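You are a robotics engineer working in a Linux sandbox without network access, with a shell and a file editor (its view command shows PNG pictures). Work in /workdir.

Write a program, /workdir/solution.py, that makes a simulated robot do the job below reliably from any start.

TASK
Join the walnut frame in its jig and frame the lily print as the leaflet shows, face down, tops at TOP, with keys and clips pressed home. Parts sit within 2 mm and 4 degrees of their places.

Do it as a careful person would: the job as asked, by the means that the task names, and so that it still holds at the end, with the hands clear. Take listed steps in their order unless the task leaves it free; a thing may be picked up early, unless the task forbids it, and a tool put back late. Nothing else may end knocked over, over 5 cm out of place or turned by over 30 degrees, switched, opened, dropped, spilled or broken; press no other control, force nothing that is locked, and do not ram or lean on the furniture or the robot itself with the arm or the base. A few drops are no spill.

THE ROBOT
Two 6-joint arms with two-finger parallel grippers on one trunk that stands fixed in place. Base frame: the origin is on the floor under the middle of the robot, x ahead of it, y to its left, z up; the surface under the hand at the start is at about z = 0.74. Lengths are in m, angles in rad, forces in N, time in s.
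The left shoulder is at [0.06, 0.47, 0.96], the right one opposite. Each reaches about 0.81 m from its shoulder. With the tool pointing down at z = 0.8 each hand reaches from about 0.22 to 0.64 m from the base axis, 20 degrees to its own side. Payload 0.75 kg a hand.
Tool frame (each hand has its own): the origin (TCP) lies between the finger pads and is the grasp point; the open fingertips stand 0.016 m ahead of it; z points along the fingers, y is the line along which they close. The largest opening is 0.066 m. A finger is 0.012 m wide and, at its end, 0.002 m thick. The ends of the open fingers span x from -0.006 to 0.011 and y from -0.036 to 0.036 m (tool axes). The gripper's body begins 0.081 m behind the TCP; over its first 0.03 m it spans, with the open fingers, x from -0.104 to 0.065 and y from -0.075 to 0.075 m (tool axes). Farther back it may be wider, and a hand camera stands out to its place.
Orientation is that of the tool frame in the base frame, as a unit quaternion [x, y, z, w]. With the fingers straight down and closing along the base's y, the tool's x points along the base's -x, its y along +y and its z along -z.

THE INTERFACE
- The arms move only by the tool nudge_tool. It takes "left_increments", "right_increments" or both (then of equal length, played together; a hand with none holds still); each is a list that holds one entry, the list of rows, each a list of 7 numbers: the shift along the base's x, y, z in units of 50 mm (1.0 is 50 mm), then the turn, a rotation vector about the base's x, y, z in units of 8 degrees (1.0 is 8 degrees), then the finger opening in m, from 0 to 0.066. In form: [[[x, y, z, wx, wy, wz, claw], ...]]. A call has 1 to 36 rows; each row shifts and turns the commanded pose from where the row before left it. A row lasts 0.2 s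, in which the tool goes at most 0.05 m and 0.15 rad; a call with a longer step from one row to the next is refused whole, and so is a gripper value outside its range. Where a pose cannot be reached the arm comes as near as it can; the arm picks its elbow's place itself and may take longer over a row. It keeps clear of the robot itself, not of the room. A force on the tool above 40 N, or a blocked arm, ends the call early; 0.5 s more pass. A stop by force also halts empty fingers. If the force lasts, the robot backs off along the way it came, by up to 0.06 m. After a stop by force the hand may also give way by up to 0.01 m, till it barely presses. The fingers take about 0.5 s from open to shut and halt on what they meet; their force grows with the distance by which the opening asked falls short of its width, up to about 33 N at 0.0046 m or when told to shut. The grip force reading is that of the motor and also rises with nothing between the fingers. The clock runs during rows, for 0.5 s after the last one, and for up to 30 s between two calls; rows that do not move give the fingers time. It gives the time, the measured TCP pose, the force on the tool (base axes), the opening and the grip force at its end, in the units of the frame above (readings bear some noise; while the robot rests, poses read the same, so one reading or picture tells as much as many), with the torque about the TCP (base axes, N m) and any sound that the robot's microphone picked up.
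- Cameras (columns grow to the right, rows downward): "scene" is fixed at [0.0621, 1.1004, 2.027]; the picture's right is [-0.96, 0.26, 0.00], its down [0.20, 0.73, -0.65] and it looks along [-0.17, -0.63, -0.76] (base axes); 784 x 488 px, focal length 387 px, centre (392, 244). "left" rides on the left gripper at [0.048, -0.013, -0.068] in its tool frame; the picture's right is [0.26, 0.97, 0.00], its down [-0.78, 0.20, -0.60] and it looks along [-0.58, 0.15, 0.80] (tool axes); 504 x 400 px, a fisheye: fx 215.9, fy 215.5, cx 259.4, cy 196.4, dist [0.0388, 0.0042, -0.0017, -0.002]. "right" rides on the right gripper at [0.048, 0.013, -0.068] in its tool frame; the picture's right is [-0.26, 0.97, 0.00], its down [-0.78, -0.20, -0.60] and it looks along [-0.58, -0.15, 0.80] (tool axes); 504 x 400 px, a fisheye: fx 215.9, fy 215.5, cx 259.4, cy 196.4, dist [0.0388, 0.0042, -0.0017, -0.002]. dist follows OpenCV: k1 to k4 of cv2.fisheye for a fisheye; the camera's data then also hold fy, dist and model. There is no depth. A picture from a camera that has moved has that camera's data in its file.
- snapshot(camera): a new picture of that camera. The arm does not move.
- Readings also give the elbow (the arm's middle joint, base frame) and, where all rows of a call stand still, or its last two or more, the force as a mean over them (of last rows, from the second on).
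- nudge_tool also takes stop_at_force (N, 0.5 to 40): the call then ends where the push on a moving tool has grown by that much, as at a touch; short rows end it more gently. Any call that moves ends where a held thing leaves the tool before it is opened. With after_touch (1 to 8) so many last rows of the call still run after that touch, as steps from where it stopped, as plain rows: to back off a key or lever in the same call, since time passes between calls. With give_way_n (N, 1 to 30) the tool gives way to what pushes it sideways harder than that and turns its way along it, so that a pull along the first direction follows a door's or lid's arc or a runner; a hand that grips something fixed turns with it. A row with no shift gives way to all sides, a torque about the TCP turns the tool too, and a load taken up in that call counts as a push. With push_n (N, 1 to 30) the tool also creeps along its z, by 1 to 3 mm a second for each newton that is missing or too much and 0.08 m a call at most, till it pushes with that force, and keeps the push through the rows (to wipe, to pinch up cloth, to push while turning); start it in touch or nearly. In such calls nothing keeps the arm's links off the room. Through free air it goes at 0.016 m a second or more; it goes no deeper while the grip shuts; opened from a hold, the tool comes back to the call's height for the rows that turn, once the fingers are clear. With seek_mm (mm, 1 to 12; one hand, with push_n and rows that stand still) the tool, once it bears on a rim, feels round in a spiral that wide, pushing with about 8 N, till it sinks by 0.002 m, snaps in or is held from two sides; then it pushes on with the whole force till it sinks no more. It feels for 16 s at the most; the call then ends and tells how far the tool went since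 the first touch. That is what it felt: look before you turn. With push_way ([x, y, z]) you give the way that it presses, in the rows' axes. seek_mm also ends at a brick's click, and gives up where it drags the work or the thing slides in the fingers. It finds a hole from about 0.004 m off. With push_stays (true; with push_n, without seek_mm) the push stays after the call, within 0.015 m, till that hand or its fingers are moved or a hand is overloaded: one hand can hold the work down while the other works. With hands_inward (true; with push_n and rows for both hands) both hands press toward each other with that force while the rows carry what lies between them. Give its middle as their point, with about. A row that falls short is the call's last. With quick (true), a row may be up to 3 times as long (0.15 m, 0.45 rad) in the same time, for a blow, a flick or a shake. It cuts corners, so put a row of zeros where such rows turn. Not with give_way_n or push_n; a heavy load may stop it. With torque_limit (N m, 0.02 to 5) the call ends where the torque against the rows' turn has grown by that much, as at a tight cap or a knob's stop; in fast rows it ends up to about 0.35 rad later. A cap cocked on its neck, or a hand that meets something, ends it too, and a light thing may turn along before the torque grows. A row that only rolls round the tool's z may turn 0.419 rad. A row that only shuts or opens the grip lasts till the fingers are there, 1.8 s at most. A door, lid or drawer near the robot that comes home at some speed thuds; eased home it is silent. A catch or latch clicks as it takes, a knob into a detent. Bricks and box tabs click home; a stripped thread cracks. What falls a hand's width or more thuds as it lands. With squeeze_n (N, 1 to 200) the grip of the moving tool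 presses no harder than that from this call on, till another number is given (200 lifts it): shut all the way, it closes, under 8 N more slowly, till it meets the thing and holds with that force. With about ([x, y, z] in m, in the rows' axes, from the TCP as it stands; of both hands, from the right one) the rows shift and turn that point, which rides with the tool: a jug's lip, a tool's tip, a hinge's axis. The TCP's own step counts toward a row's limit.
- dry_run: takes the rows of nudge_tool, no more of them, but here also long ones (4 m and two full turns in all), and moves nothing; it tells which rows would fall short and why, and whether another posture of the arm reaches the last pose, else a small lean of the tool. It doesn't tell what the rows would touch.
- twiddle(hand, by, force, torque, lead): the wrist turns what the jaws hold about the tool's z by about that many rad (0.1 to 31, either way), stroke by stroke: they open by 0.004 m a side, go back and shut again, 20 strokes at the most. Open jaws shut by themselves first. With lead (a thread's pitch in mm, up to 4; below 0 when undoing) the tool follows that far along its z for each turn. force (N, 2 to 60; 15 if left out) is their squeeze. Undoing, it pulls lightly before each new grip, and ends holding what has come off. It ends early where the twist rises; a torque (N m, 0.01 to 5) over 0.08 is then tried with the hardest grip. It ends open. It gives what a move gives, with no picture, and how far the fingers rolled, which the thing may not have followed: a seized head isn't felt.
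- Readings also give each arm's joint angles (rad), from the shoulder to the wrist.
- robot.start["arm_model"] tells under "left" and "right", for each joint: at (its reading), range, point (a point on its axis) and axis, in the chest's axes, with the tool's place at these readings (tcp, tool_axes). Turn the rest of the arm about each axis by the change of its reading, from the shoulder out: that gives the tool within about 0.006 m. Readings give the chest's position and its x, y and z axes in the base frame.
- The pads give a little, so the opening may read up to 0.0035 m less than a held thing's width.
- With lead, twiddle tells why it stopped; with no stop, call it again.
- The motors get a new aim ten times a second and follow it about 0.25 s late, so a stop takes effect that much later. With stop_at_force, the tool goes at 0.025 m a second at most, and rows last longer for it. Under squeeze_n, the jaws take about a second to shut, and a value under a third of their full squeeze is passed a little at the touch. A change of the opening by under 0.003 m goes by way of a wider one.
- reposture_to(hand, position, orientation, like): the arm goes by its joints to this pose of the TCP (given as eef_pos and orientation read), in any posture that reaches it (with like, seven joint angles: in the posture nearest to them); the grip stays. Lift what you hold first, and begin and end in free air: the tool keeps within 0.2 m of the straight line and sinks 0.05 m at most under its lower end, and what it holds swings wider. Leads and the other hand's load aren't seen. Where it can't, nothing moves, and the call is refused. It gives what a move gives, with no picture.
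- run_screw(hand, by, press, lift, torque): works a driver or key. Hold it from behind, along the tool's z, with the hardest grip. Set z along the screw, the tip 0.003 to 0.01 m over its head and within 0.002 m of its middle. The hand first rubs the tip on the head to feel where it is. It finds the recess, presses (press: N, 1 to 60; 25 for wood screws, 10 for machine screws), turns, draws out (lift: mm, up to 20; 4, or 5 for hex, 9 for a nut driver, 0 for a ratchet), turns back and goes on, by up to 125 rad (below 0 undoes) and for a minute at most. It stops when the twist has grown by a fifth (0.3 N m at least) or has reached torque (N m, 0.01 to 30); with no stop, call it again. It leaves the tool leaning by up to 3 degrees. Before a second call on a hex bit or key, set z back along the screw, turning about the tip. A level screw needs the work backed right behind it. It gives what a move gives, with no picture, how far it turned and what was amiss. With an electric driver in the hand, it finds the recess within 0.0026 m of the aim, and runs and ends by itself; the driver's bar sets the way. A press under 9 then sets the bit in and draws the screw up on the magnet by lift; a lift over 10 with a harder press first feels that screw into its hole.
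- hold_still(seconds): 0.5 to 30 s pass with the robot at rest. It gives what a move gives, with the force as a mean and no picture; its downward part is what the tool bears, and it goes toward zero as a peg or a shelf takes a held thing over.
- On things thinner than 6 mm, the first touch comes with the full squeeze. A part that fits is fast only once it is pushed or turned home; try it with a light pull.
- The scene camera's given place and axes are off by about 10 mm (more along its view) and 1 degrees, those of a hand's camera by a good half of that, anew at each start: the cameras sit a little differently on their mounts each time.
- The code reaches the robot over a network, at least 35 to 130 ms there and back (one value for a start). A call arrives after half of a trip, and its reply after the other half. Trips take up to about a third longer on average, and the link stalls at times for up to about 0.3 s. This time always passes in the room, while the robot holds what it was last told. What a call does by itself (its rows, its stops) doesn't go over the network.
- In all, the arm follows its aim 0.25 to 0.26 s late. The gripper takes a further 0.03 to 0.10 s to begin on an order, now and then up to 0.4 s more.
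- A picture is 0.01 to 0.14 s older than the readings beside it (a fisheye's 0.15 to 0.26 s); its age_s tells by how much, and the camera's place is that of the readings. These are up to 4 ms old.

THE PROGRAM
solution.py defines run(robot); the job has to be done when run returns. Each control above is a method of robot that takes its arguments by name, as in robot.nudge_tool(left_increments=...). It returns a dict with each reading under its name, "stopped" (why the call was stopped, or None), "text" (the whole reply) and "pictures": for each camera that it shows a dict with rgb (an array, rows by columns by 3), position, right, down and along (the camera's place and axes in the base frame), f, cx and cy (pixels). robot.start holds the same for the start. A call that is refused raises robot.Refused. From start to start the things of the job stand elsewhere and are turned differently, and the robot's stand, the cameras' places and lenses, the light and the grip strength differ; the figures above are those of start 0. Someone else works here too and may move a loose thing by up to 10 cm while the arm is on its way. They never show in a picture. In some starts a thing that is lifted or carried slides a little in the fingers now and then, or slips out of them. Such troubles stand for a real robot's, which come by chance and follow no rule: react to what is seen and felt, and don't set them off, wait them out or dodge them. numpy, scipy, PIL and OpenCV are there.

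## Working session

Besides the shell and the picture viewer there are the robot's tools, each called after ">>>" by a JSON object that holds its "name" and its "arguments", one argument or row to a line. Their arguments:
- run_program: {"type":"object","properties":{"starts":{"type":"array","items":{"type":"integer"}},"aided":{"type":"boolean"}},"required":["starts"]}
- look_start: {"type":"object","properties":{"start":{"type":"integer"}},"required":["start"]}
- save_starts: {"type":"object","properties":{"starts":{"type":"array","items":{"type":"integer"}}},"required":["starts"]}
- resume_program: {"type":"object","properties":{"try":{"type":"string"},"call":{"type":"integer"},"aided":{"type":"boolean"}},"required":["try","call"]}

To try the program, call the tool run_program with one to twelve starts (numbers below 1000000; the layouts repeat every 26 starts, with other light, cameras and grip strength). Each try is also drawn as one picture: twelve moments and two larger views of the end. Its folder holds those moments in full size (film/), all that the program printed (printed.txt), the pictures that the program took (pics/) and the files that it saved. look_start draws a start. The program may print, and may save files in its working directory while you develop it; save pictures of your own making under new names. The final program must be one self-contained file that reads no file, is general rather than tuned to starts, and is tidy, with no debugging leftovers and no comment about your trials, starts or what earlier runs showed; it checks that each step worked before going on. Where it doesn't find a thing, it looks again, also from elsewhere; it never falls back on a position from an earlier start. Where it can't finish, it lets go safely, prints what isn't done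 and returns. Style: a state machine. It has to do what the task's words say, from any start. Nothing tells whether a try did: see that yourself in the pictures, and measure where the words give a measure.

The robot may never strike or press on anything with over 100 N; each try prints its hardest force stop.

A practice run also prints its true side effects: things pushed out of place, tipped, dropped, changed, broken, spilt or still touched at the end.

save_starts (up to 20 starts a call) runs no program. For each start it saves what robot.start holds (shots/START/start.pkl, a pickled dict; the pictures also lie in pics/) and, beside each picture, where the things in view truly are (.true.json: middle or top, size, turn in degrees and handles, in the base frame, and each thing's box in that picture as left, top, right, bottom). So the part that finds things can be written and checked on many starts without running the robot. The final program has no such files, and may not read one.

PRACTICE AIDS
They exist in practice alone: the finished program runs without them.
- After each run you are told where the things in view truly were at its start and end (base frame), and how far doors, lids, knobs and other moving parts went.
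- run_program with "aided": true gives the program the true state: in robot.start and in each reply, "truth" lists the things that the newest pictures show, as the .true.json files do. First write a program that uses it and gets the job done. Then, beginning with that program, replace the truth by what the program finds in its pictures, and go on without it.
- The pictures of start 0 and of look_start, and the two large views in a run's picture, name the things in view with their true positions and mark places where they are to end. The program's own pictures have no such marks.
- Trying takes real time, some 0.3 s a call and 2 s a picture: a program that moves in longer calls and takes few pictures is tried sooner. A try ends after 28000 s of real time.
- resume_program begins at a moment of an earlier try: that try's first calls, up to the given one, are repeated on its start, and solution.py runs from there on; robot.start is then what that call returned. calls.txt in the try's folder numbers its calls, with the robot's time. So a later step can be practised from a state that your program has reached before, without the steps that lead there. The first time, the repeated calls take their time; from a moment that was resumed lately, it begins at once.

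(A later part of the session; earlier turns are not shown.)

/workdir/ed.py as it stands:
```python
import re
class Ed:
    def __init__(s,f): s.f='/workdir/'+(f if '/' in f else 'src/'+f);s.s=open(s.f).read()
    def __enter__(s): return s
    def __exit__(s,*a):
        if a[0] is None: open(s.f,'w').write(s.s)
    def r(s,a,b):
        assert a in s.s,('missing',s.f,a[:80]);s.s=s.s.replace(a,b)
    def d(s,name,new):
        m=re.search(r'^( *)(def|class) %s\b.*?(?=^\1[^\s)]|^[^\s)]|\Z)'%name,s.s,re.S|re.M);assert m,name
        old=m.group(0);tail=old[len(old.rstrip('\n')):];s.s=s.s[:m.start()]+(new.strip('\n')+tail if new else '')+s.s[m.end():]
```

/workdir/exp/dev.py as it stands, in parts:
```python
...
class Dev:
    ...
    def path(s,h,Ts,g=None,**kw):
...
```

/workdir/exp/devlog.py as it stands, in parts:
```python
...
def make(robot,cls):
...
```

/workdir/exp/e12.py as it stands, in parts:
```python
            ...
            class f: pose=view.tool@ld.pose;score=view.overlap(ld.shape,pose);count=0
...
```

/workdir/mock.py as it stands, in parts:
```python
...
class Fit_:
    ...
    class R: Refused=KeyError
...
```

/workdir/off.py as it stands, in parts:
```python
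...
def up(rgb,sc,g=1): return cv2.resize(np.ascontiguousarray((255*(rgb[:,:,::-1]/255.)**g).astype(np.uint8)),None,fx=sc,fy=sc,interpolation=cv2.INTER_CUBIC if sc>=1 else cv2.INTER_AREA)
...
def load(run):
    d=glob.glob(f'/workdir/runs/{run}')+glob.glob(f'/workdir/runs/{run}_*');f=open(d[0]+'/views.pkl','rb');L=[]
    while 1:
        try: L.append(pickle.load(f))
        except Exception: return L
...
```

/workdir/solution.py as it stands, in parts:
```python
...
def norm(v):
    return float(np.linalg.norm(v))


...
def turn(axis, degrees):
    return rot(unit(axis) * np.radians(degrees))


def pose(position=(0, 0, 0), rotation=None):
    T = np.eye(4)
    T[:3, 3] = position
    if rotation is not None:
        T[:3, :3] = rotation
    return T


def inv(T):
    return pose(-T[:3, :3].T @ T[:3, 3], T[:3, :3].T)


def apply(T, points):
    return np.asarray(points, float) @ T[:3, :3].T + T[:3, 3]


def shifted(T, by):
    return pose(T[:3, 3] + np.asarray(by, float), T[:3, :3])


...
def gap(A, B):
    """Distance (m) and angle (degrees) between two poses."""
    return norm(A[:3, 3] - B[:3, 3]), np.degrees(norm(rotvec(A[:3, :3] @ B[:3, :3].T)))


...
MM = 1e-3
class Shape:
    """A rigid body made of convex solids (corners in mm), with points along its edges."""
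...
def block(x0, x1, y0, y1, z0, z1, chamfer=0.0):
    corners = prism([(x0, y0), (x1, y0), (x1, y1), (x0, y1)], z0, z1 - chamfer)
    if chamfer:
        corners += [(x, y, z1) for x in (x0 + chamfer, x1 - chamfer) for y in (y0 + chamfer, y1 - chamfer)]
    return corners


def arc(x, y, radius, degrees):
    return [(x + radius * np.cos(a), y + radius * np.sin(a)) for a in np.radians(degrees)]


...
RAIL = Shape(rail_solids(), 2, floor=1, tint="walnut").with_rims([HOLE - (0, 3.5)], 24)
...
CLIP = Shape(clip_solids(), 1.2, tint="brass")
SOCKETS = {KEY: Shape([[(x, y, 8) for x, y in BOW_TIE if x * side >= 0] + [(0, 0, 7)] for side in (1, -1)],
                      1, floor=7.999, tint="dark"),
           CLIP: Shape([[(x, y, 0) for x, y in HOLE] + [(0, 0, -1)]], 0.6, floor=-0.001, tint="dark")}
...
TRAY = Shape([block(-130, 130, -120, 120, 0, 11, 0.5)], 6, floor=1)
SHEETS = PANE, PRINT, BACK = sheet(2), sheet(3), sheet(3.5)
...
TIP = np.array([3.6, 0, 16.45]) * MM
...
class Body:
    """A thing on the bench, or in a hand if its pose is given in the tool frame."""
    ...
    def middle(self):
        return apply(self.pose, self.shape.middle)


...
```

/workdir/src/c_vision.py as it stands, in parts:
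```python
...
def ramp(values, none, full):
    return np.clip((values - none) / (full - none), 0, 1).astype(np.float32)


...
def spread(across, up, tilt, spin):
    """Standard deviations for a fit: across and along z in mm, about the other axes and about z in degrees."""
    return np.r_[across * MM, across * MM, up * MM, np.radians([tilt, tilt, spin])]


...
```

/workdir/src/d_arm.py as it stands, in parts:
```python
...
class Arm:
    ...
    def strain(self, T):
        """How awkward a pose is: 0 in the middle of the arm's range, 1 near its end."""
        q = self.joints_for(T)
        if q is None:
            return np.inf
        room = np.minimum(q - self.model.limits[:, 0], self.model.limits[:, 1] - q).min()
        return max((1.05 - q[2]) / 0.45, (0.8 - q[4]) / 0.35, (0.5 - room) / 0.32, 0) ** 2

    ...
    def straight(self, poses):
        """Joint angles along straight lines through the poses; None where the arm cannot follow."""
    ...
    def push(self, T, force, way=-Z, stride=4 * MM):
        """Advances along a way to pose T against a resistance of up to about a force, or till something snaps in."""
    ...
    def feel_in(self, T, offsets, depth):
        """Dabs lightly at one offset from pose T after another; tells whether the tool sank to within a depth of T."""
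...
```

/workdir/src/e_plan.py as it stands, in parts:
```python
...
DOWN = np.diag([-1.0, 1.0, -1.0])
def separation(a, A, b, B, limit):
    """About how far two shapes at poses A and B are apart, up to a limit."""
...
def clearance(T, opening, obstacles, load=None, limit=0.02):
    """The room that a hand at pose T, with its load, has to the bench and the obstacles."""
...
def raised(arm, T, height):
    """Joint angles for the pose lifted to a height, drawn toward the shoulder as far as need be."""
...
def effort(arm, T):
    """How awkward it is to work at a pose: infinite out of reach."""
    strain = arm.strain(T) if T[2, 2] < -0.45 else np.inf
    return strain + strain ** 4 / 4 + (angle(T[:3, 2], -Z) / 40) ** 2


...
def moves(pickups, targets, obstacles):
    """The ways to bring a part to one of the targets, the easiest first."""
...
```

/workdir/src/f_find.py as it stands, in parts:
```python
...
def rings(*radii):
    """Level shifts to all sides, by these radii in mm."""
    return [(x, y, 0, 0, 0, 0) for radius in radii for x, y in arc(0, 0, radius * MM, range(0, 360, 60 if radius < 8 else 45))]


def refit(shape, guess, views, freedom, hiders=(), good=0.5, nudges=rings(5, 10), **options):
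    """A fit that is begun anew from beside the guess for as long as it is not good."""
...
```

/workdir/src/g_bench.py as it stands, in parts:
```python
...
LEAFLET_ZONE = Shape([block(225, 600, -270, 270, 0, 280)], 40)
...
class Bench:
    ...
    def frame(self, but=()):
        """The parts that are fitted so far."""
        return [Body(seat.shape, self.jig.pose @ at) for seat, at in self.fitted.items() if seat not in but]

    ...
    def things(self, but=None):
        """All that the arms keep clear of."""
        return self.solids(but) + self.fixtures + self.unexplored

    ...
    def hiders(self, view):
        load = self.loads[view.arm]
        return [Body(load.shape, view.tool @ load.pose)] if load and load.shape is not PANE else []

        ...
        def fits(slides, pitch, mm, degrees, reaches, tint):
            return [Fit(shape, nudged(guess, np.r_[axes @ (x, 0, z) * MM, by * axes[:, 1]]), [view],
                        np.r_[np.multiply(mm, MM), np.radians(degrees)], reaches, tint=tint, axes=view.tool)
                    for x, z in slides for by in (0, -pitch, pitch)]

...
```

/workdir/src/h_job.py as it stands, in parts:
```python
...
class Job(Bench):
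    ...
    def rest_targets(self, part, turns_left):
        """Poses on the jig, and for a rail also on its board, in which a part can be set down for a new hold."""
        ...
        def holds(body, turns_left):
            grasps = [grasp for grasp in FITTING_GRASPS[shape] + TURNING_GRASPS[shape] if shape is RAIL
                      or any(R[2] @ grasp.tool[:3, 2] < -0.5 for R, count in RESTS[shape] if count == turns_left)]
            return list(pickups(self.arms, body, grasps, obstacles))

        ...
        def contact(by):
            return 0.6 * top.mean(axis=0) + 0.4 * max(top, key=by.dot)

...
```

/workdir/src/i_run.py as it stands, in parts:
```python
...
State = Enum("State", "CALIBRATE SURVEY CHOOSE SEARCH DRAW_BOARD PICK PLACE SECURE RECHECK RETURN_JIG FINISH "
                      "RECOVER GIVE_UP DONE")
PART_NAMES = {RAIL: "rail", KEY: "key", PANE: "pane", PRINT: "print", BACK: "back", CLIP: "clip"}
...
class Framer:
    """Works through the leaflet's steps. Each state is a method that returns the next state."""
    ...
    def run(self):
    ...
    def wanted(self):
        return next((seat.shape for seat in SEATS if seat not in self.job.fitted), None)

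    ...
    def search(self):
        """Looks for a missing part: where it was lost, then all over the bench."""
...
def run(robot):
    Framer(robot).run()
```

```bash
cd /workdir; cat > p4.py <<'E'
from ed import *
with Ed('c_vision.py') as e:
    e.r("""        new = ramp(np.linalg.norm(change - light[..., None], axis=2) + 0.3 * np.maximum(light, -0.3 * light), 0.06, 0.16)
""","""        hue = np.linalg.norm(change - light[..., None], axis=2)
        new = ramp(hue + 0.3 * np.maximum(light, -0.3 * light), 0.06, 0.16)
""")
    e.r("(0.08 * sigma) for step in 0.04","(0.08 * sigma)\n                          for step in 0.04")
with Ed('d_arm.py') as e:
    e.r("0, 0, 0, by[2]]) for T, by in","0, 0, 0, by[2]])\n                           for T, by in")
    e.r("""        self.force = np.array(reply.get(self.hand + "_mean force", reply[self.hand + "_contact_force"]))\n""","")
with Ed('e_plan.py') as e:
    e.r("chance.uniform(0, (0.1, 0.2, 0))), height)\n                for T in (start, goal)]","chance.uniform(0, (0.1, 0.2, 0))),\n                       height) for T in (start, goal)]")
    e.r("(16, 0, 1) + R[:, 2], straight=-X, cost=2)","(16, 0, 1) + R[:, 2],\n                     straight=-X, cost=2)")
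    e.r("[grasp for axis in (X, Y) for grasp in","[grasp for axis in (X, Y)\n              for grasp in")
    e.r("""        for cost, approach in sorted(((effort(arm, part.pose @ at) + extra, at) for at, extra in approaches
                                      if part.pose[2, :3] @ at[:3, 2] < -0.45
                                      and arm.strain(shifted(part.pose @ at, 0.04 * Z)) < 1.7), key=lambda pair: pair[0]):
""","""        rated = [(effort(arm, part.pose @ at) + extra, at) for at, extra in approaches
                 if part.pose[2, :3] @ at[:3, 2] < -0.45 and arm.strain(shifted(part.pose @ at, 0.04 * Z)) < 1.7]
        for cost, approach in sorted(rated, key=lambda pair: pair[0]):
""")
    e.r("target.pose @ move.grasp.tool), target=target)\n               for move in pickups","target.pose @ move.grasp.tool),\n                             target=target) for move in pickups")
with Ed('f_find.py') as e:
    e.r("for radius in radii for x, y in","for radius in radii\n            for x, y in")
    e.r("on the bench or on the solids, apart from where the taken bodies are.","on the bench or on the solids, and apart from the taken bodies.")
    e.r("> 8 * MM for other in rails + taken if","> 8 * MM\n                   for other in rails + taken if")
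    e.r("""        found = chart.search(walnut, pattern, 0.115, np.arange(-90, 90, 3), count + 3 - len(rails) - rounds, (0.12, 0.028))
""","""        tries = count + 3 - len(rails) - rounds
        found = chart.search(walnut, pattern, 0.115, np.arange(-90, 90, 3), tries, (0.12, 0.028))
""")
with Ed('g_bench.py') as e:
    e.r("[body for body in self.things(but) if body.shape in (PRINT, BACK) and","[body for body in self.things(but)\n                   if body.shape in (PRINT, BACK) and")
    e.r("apply(inv(at), [target])) for shape, at in screens)))","apply(inv(at), [target]))\n                                         for shape, at in screens)))")
    e.r("""[Body(Shape([block(-250, 250, -600, 150, 0, 55), block(-50, 250, 190, 600, 0, 185)], 60), jig),
                           Body(LEAFLET_ZONE, jig)]""","[Body(BESIDE_JIG, jig), Body(LEAFLET_ZONE, jig)]")
    e.r("LEAFLET_ZONE = Shape(","BESIDE_JIG = Shape([block(-250, 250, -600, 150, 0, 55), block(-50, 250, 190, 600, 0, 185)], 60)\nLEAFLET_ZONE = Shape(")
    e.r("""        fit = refit(SOCKETS[seat.shape], expected, [view], spread(3, 1e-3, 1e-3, 0.2), self.hiders(view), 0.6, rings(2.5))
""","""        fit = refit(SOCKETS[seat.shape], expected, [view], spread(3, 1e-3, 1e-3, 0.2), self.hiders(view),
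                    good=0.6, nudges=rings(2.5))
""")
    e.r("(4, 3, 2, 1.5, 1.5), [self.jig, *self.frame([seat])], RAIL.tint)","(4, 3, 2, 1.5, 1.5),\n                      [self.jig, *self.frame([seat])], RAIL.tint)")
    e.r("(0.2, 2, 0.2), (5, 4, 3, 2, 1.5), tint),","(0.2, 2, 0.2),\n                            (5, 4, 3, 2, 1.5), tint),")
    e.r("""            fit = max(fits(((0, 0), (0, 4), (-4, 0), (4, 2), (0, 9), (-8, 2), (8, 2)), 0.15, (2, 0.3, 1), (0.05, 6, 1),
                           (7, 5, 4, 3, 2, 1.5, 1.5), RAIL.tint), key=lambda fit: fit.score - 8 * gap(fit.pose, guess)[0])
""","""            slides = (0, 0), (0, 4), (-4, 0), (4, 2), (0, 9), (-8, 2), (8, 2)
            fit = max(fits(slides, 0.15, (2, 0.3, 1), (0.05, 6, 1), (7, 5, 4, 3, 2, 1.5, 1.5), RAIL.tint),
                      key=lambda fit: fit.score - 8 * gap(fit.pose, guess)[0])
""")
    e.r("turn(guess[:3, 2], degrees)), down * guess[:3, 0]), guess)","turn(guess[:3, 2], degrees)),\n                                     down * guess[:3, 0]), guess)")
with Ed('h_job.py') as e:
    e.r("-5.5 * MM * X)] for shape in SHEETS},","-5.5 * MM * X)]\n       for shape in SHEETS},")
    e.r("""            spots += product([self.boards[TRAY].pose @ pose(Z * TRAY.high[2])], (0, -0.05), (0.08, 0.04, 0, -0.04, -0.08))
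""","""            tray = self.boards[TRAY].pose @ pose(Z * TRAY.high[2])
            spots += product([tray], (0, -0.05), (0.08, 0.04, 0, -0.04, -0.08))
""")
    e.r("The next move for a part: to its seat, or else to a rest from which it is nearer to that; None if there is none.","The next move for a part, if any: to its seat, or else to a rest from which it is nearer to that.")
    e.r("""            tried = []
            for move in islice(moves(holds(lying, turns_left), list(self.rest_targets(part, turns_left)), obstacles), 400):
""","""            rests, tried = list(self.rest_targets(part, turns_left)), []
            for move in islice(moves(holds(lying, turns_left), rests, obstacles), 400):
""")
    e.r("""            fingers = min(clearance(pose(contact(by) + share * by - DOWN @ TIP, DOWN), 0, obstacles, limit=MM) for share in (0.5, 1))
            return fingers / MM + sum(max(separation(part.shape, shifted(part.pose, share * by + 3 * MM * Z), *body, 0.15), 0) ** 0.25
                                      for share in (0.5, 1) for body in obstacles)
""","""            fingers = min(clearance(pose(contact(by) + share * by - DOWN @ TIP, DOWN), 0, obstacles, limit=MM)
                          for share in (0.5, 1))
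            gaps = [separation(part.shape, shifted(part.pose, share * by + 3 * MM * Z), *body, 0.15)
                    for share in (0.5, 1) for body in obstacles]
            return fingers / MM + np.sum(np.maximum(gaps, 0) ** 0.25)
""")
    e.r("""        if clearance(shifted(T, 2.5 * MM * Z), arm.width, self.things(), limit=MM) < 0 or not arm.straight([arm.tool, T]):
""","""        if (clearance(shifted(T, 2.5 * MM * Z), arm.width, self.things(), limit=MM) < 0
                or not arm.straight([arm.tool, T])):
""")
    e.r("as far as the bench's edge and the things beside it allow.","as far as the bench's edge and other things allow.")
    e.r("""            if arm.feel_in(T, [(0, 0)] + arc(0, 0, radius, range(first, 360, 120 if radius < 2 * MM else 60)), 3.4 * MM):
""","""            ring = arc(0, 0, radius, range(first, 360, 120 if radius < 2 * MM else 60))
            if arm.feel_in(T, [(0, 0)] + ring, 3.4 * MM):
""")
    e.r("""            arm.push(*((shifted(arm.tool, -0.01 * Z), 12) if load.shape is CLIP else (shifted(arm.tool, -2 * MM * Z), 4)))
""","""            depth, force = (0.01, 12) if load.shape is CLIP else (2 * MM, 4)
            arm.push(shifted(arm.tool, -depth * Z), force)
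""")
    e.r("""        stances = sorted(starmap(stance, product(range(0, 50, 5), (0, 45, -45, 90, -90), (90, 0))), key=lambda pair: pair[0])
        T = next((T for cost, T in stances if cost < np.inf
""","""        stances = starmap(stance, product(range(0, 50, 5), (0, 45, -45, 90, -90), (90, 0)))
        T = next((T for cost, T in sorted(stances, key=lambda pair: pair[0]) if cost < np.inf
""")
    e.r("tells whether it has snapped in, or else lies low and goes no deeper.","tells whether it has snapped in, or lies low and goes no deeper.")
    e.r("one that is found standing in its hole stays there.","one that stands in its hole stays there.")
with Ed('i_run.py') as e:
    e.r("""        self.part = max((body for body in self.job.loose if body.shape is self.wanted()), key=self.job.on_jig, default=None)
""","""        parts = [body for body in self.job.loose if body.shape is self.wanted()]
        self.part = max(parts, key=self.job.on_jig, default=None)
""")
with Ed('exp/e12.py') as e:
    e.r("job,res=make(robot,Job);f=Framer(robot,job)","res=False;STATE['start']=os.path.abspath('start.pkl');pickle.dump(robot.start,open('start.pkl','wb'));f=Framer(robot);job=f.job")
    e.r("f.run(State.CHOOSE if res else State.CALIBRATE)","f.run()")
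with Ed('exp/devlog.py') as e: e.r("s.force","s.reply[s.hand+'_contact_force']")
with Ed('./mock.py') as e:
    e.r("f=Framer(R,job);","off.Job=lambda r:job;f=Framer(R);off.Job=Job;f.calibrate=lambda:State.CHOOSE;")
    e.r("f.run(State.CHOOSE)","f.run()")
E
PYTHONPATH=. python3 p4.py; awk 'length>120 {print FILENAME":"FNR": "$0}' src/*.py; sed -n 14,32p src/g_bench.py; head -8 off.py; cat src/*.py > solution.py;  OMP_NUM_THREADS=1 TMO=200 python3 mock.py 22 6| tail -5
```

```text
src/e_plan.py:79:         ends = [raised(arm, shifted(T, -T[:3, 2] * chance.uniform(0, 0.1) - T[:3, 3] * chance.uniform(0, (0.1, 0.2, 0))),
src/g_bench.py:218:         """Adds the parts of one kind that the views show: as loose ones, or as fitted ones that are yet to be checked."""
RACKED = [(seat.shape, pose((slot * MM, 0, 90.5 * MM), turn(Y, 90))) for seat, slot in zip(SHEET_SEATS, SLOTS)]

TRUNK = Shape([block(-200, 175, -650, 650, 600, 885), block(-60, 40, -50, 50, 885, 1500),
               block(-60, 170, 380, 560, 885, 1000), block(-60, 170, -560, -380, 885, 1000)], 60)
UNEXPLORED = Shape([block(200, 900, -700, 700, 0, 185)], 60)
BESIDE_JIG = Shape([block(-250, 250, -600, 150, 0, 55), block(-50, 250, 190, 600, 0, 185)], 60)
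LEAFLET_ZONE = Shape([block(225, 600, -270, 270, 0, 280)], 40)
WALL = Shape([block(-300, 600, -900, -605, 0, 800)], 60)
SHEET_SIDE = Shape([block(-50, 600, 200, 1200, 0, 185)], 900)
FLOOR = Shape([block(-900, 0, -900, 900, -740, -739)], 900)

# Viewpoints as distance, lean, swing and roll.
CLOSE_UPS = [(0.115, 35, -25), (0.115, 35, 55), (0.115, 18, 15), (0.13, 10, 0, 90), (0.13, 10, 0, -90)]
RAIL_VIEWS = [(0.2, 20, -20, 20), (0.19, 15, 30, 40), (0.22, 25, -50, 10), (0.24, 10, 0, -30)]

Target = namedtuple("Target", "pose seat local cost")    # local: the pose relative to where the part then ends up


class Bench:
# offline helpers on the new code
import pickle,glob,json,time,sys,os
for f in sorted(glob.glob('/workdir/src/*.py')): exec(compile(open(f).read(),f,'exec'))
np.set_printoptions(precision=2,suppress=True,linewidth=200)
class FakeRobot:
    def __init__(s,start): s.start=start
def up(rgb,sc,g=1): return cv2.resize(np.ascontiguousarray((255*(rgb[:,:,::-1]/255.)**g).astype(np.uint8)),None,fx=sc,fy=sc,interpolation=cv2.INTER_CUBIC if sc>=1 else cv2.INTER_AREA)
def grid(ims,cols,f='v/a.png'):
22 done 15 1201s cpu 45 r3r.r2r2r7r1k0k.k2k.k4k.k6p2p2b3c1c2c.c1c.c5 
6 done 15 1254s cpu 46 r.r3r.r3r3r5r0k0k.k.k1k.k2k.k6p2p2b3c1c2c.c1c.c4 
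```

```bash
cd /workdir; cat > p5.py <<'E'
from ed import *
with Ed('e_plan.py') as e:
    e.r("""        ends = [raised(arm, shifted(T, -T[:3, 2] * chance.uniform(0, 0.1) - T[:3, 3] * chance.uniform(0, (0.1, 0.2, 0))),
                       height) for T in (start, goal)]
""","""        drawn_back = [shifted(T, -T[:3, 2] * chance.uniform(0, 0.1) - T[:3, 3] * chance.uniform(0, (0.1, 0.2, 0)))
                      for T in (start, goal)]
        ends = [raised(arm, T, height) for T in drawn_back]
""")
with Ed('g_bench.py') as e:
    e.r("as loose ones, or as fitted ones that are yet to be checked.","as loose ones, or as fitted ones yet to be checked.")
    e.r("TRUNK = Shape(","# Zones that the arms, or the search for parts, keep out of. Those from BESIDE_JIG on are given from the jig's middle.\nTRUNK = Shape(")
    e.r("FLOOR = Shape([block(-900, 0, -900, 900, -740, -739)], 900)\n","")
    e.r("BESIDE_JIG = Shape(","FLOOR = Shape([block(-900, 0, -900, 900, -740, -739)], 900)\nBESIDE_JIG = Shape(")
with Ed('i_run.py') as e:
    e.r("""                self.reason, self.attempts = trouble, self.attempts + 1
""","""                print("Setback: %s." % trouble)
                self.attempts += 1
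""")
    e.r("self.part = self.target = self.reason = None","self.part = self.target = None")
    e.r("""print("Gave up: %s. Not done: %s." % (self.reason, undone))""","""print("Gave up. Not done: %s." % undone)""")
    e.r("""        self.secured.append(seat)
""","""        self.secured.append(seat)
        print("%s: %s." % ("Snapped home" if self.job.snapped.get(seat) else "In place", PART_NAMES[seat.shape]))
""")
E
PYTHONPATH=. python3 p5.py; cat src/*.py > solution.py; awk 'length>120' solution.py; grep -n "reason" solution.py; grep -n -i "truth\|open(\|pickle\|debug\|trial" solution.py; python3 -c "import solution"; OMP_NUM_THREADS=1 TMO=200 python3 mock.py 22 | tail -3; sed -n '/the state machine$/,$p' solution.py | head -60; rm -rf bak_src_042; cp -r src bak_src_042
```

```text
22 done 15 1201s cpu 41 r3r.r2r2r7r1k0k.k2k.k4k.k6p2p2b3c1c2c.c1c.c5 
# ------------------------------------------------------- the state machine

State = Enum("State", "CALIBRATE SURVEY CHOOSE SEARCH DRAW_BOARD PICK PLACE SECURE RECHECK RETURN_JIG FINISH "
                      "RECOVER GIVE_UP DONE")
PART_NAMES = {RAIL: "rail", KEY: "key", PANE: "pane", PRINT: "print", BACK: "back", CLIP: "clip"}
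PATIENCE = 24    # setbacks and new holds that one part may cost


class Framer:
    """Works through the leaflet's steps. Each state is a method that returns the next state."""

    def __init__(self, robot):
        self.job = Job(robot)
        self.troubles = Setback, robot.Refused, ValueError    # the last comes of a picture that shows too little to fit
        self.calibrated, self.secured = [], []
        self.part = self.target = None
        self.attempts = self.searches = self.placings = self.pushes = self.pops = 0

    def run(self):
        state = State.CALIBRATE
        while state is not State.DONE:
            try:
                state = getattr(self, state.name.lower())()
            except self.troubles as trouble:
                print("Setback: %s." % trouble)
                self.attempts += 1
                state = State.RECOVER if self.attempts < PATIENCE else State.GIVE_UP

    def wanted(self):
        return next((seat.shape for seat in SEATS if seat not in self.job.fitted), None)

    def carrier(self):
        return next((arm for arm, load in self.job.loads.items() if load), None)

    def calibrate(self):
        for arm in self.job.arms:
            arm.reset_aim()
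        for arm in self.job.arms:
            if arm not in self.calibrated:
                self.job.calibrate(arm)
                self.calibrated.append(arm)
        return State.SURVEY

    def survey(self):
        job = self.job
        job.loose = []
        job.note_parts(RAIL, job.survey_right())
        views = job.survey_left()
        for shape in (KEY, CLIP):
            job.note_parts(shape, views)
        job.unexplored = []
        return State.CHOOSE

    def choose(self):
        if self.job.unexplored:
            return State.CALIBRATE
        if any(seat not in self.secured for seat in self.job.fitted):
            return State.SECURE
        if self.wanted() not in (KEY, CLIP) and self.pops < min(sum(arm.pops for arm in self.job.arms), PATIENCE):
            return State.RECHECK
```

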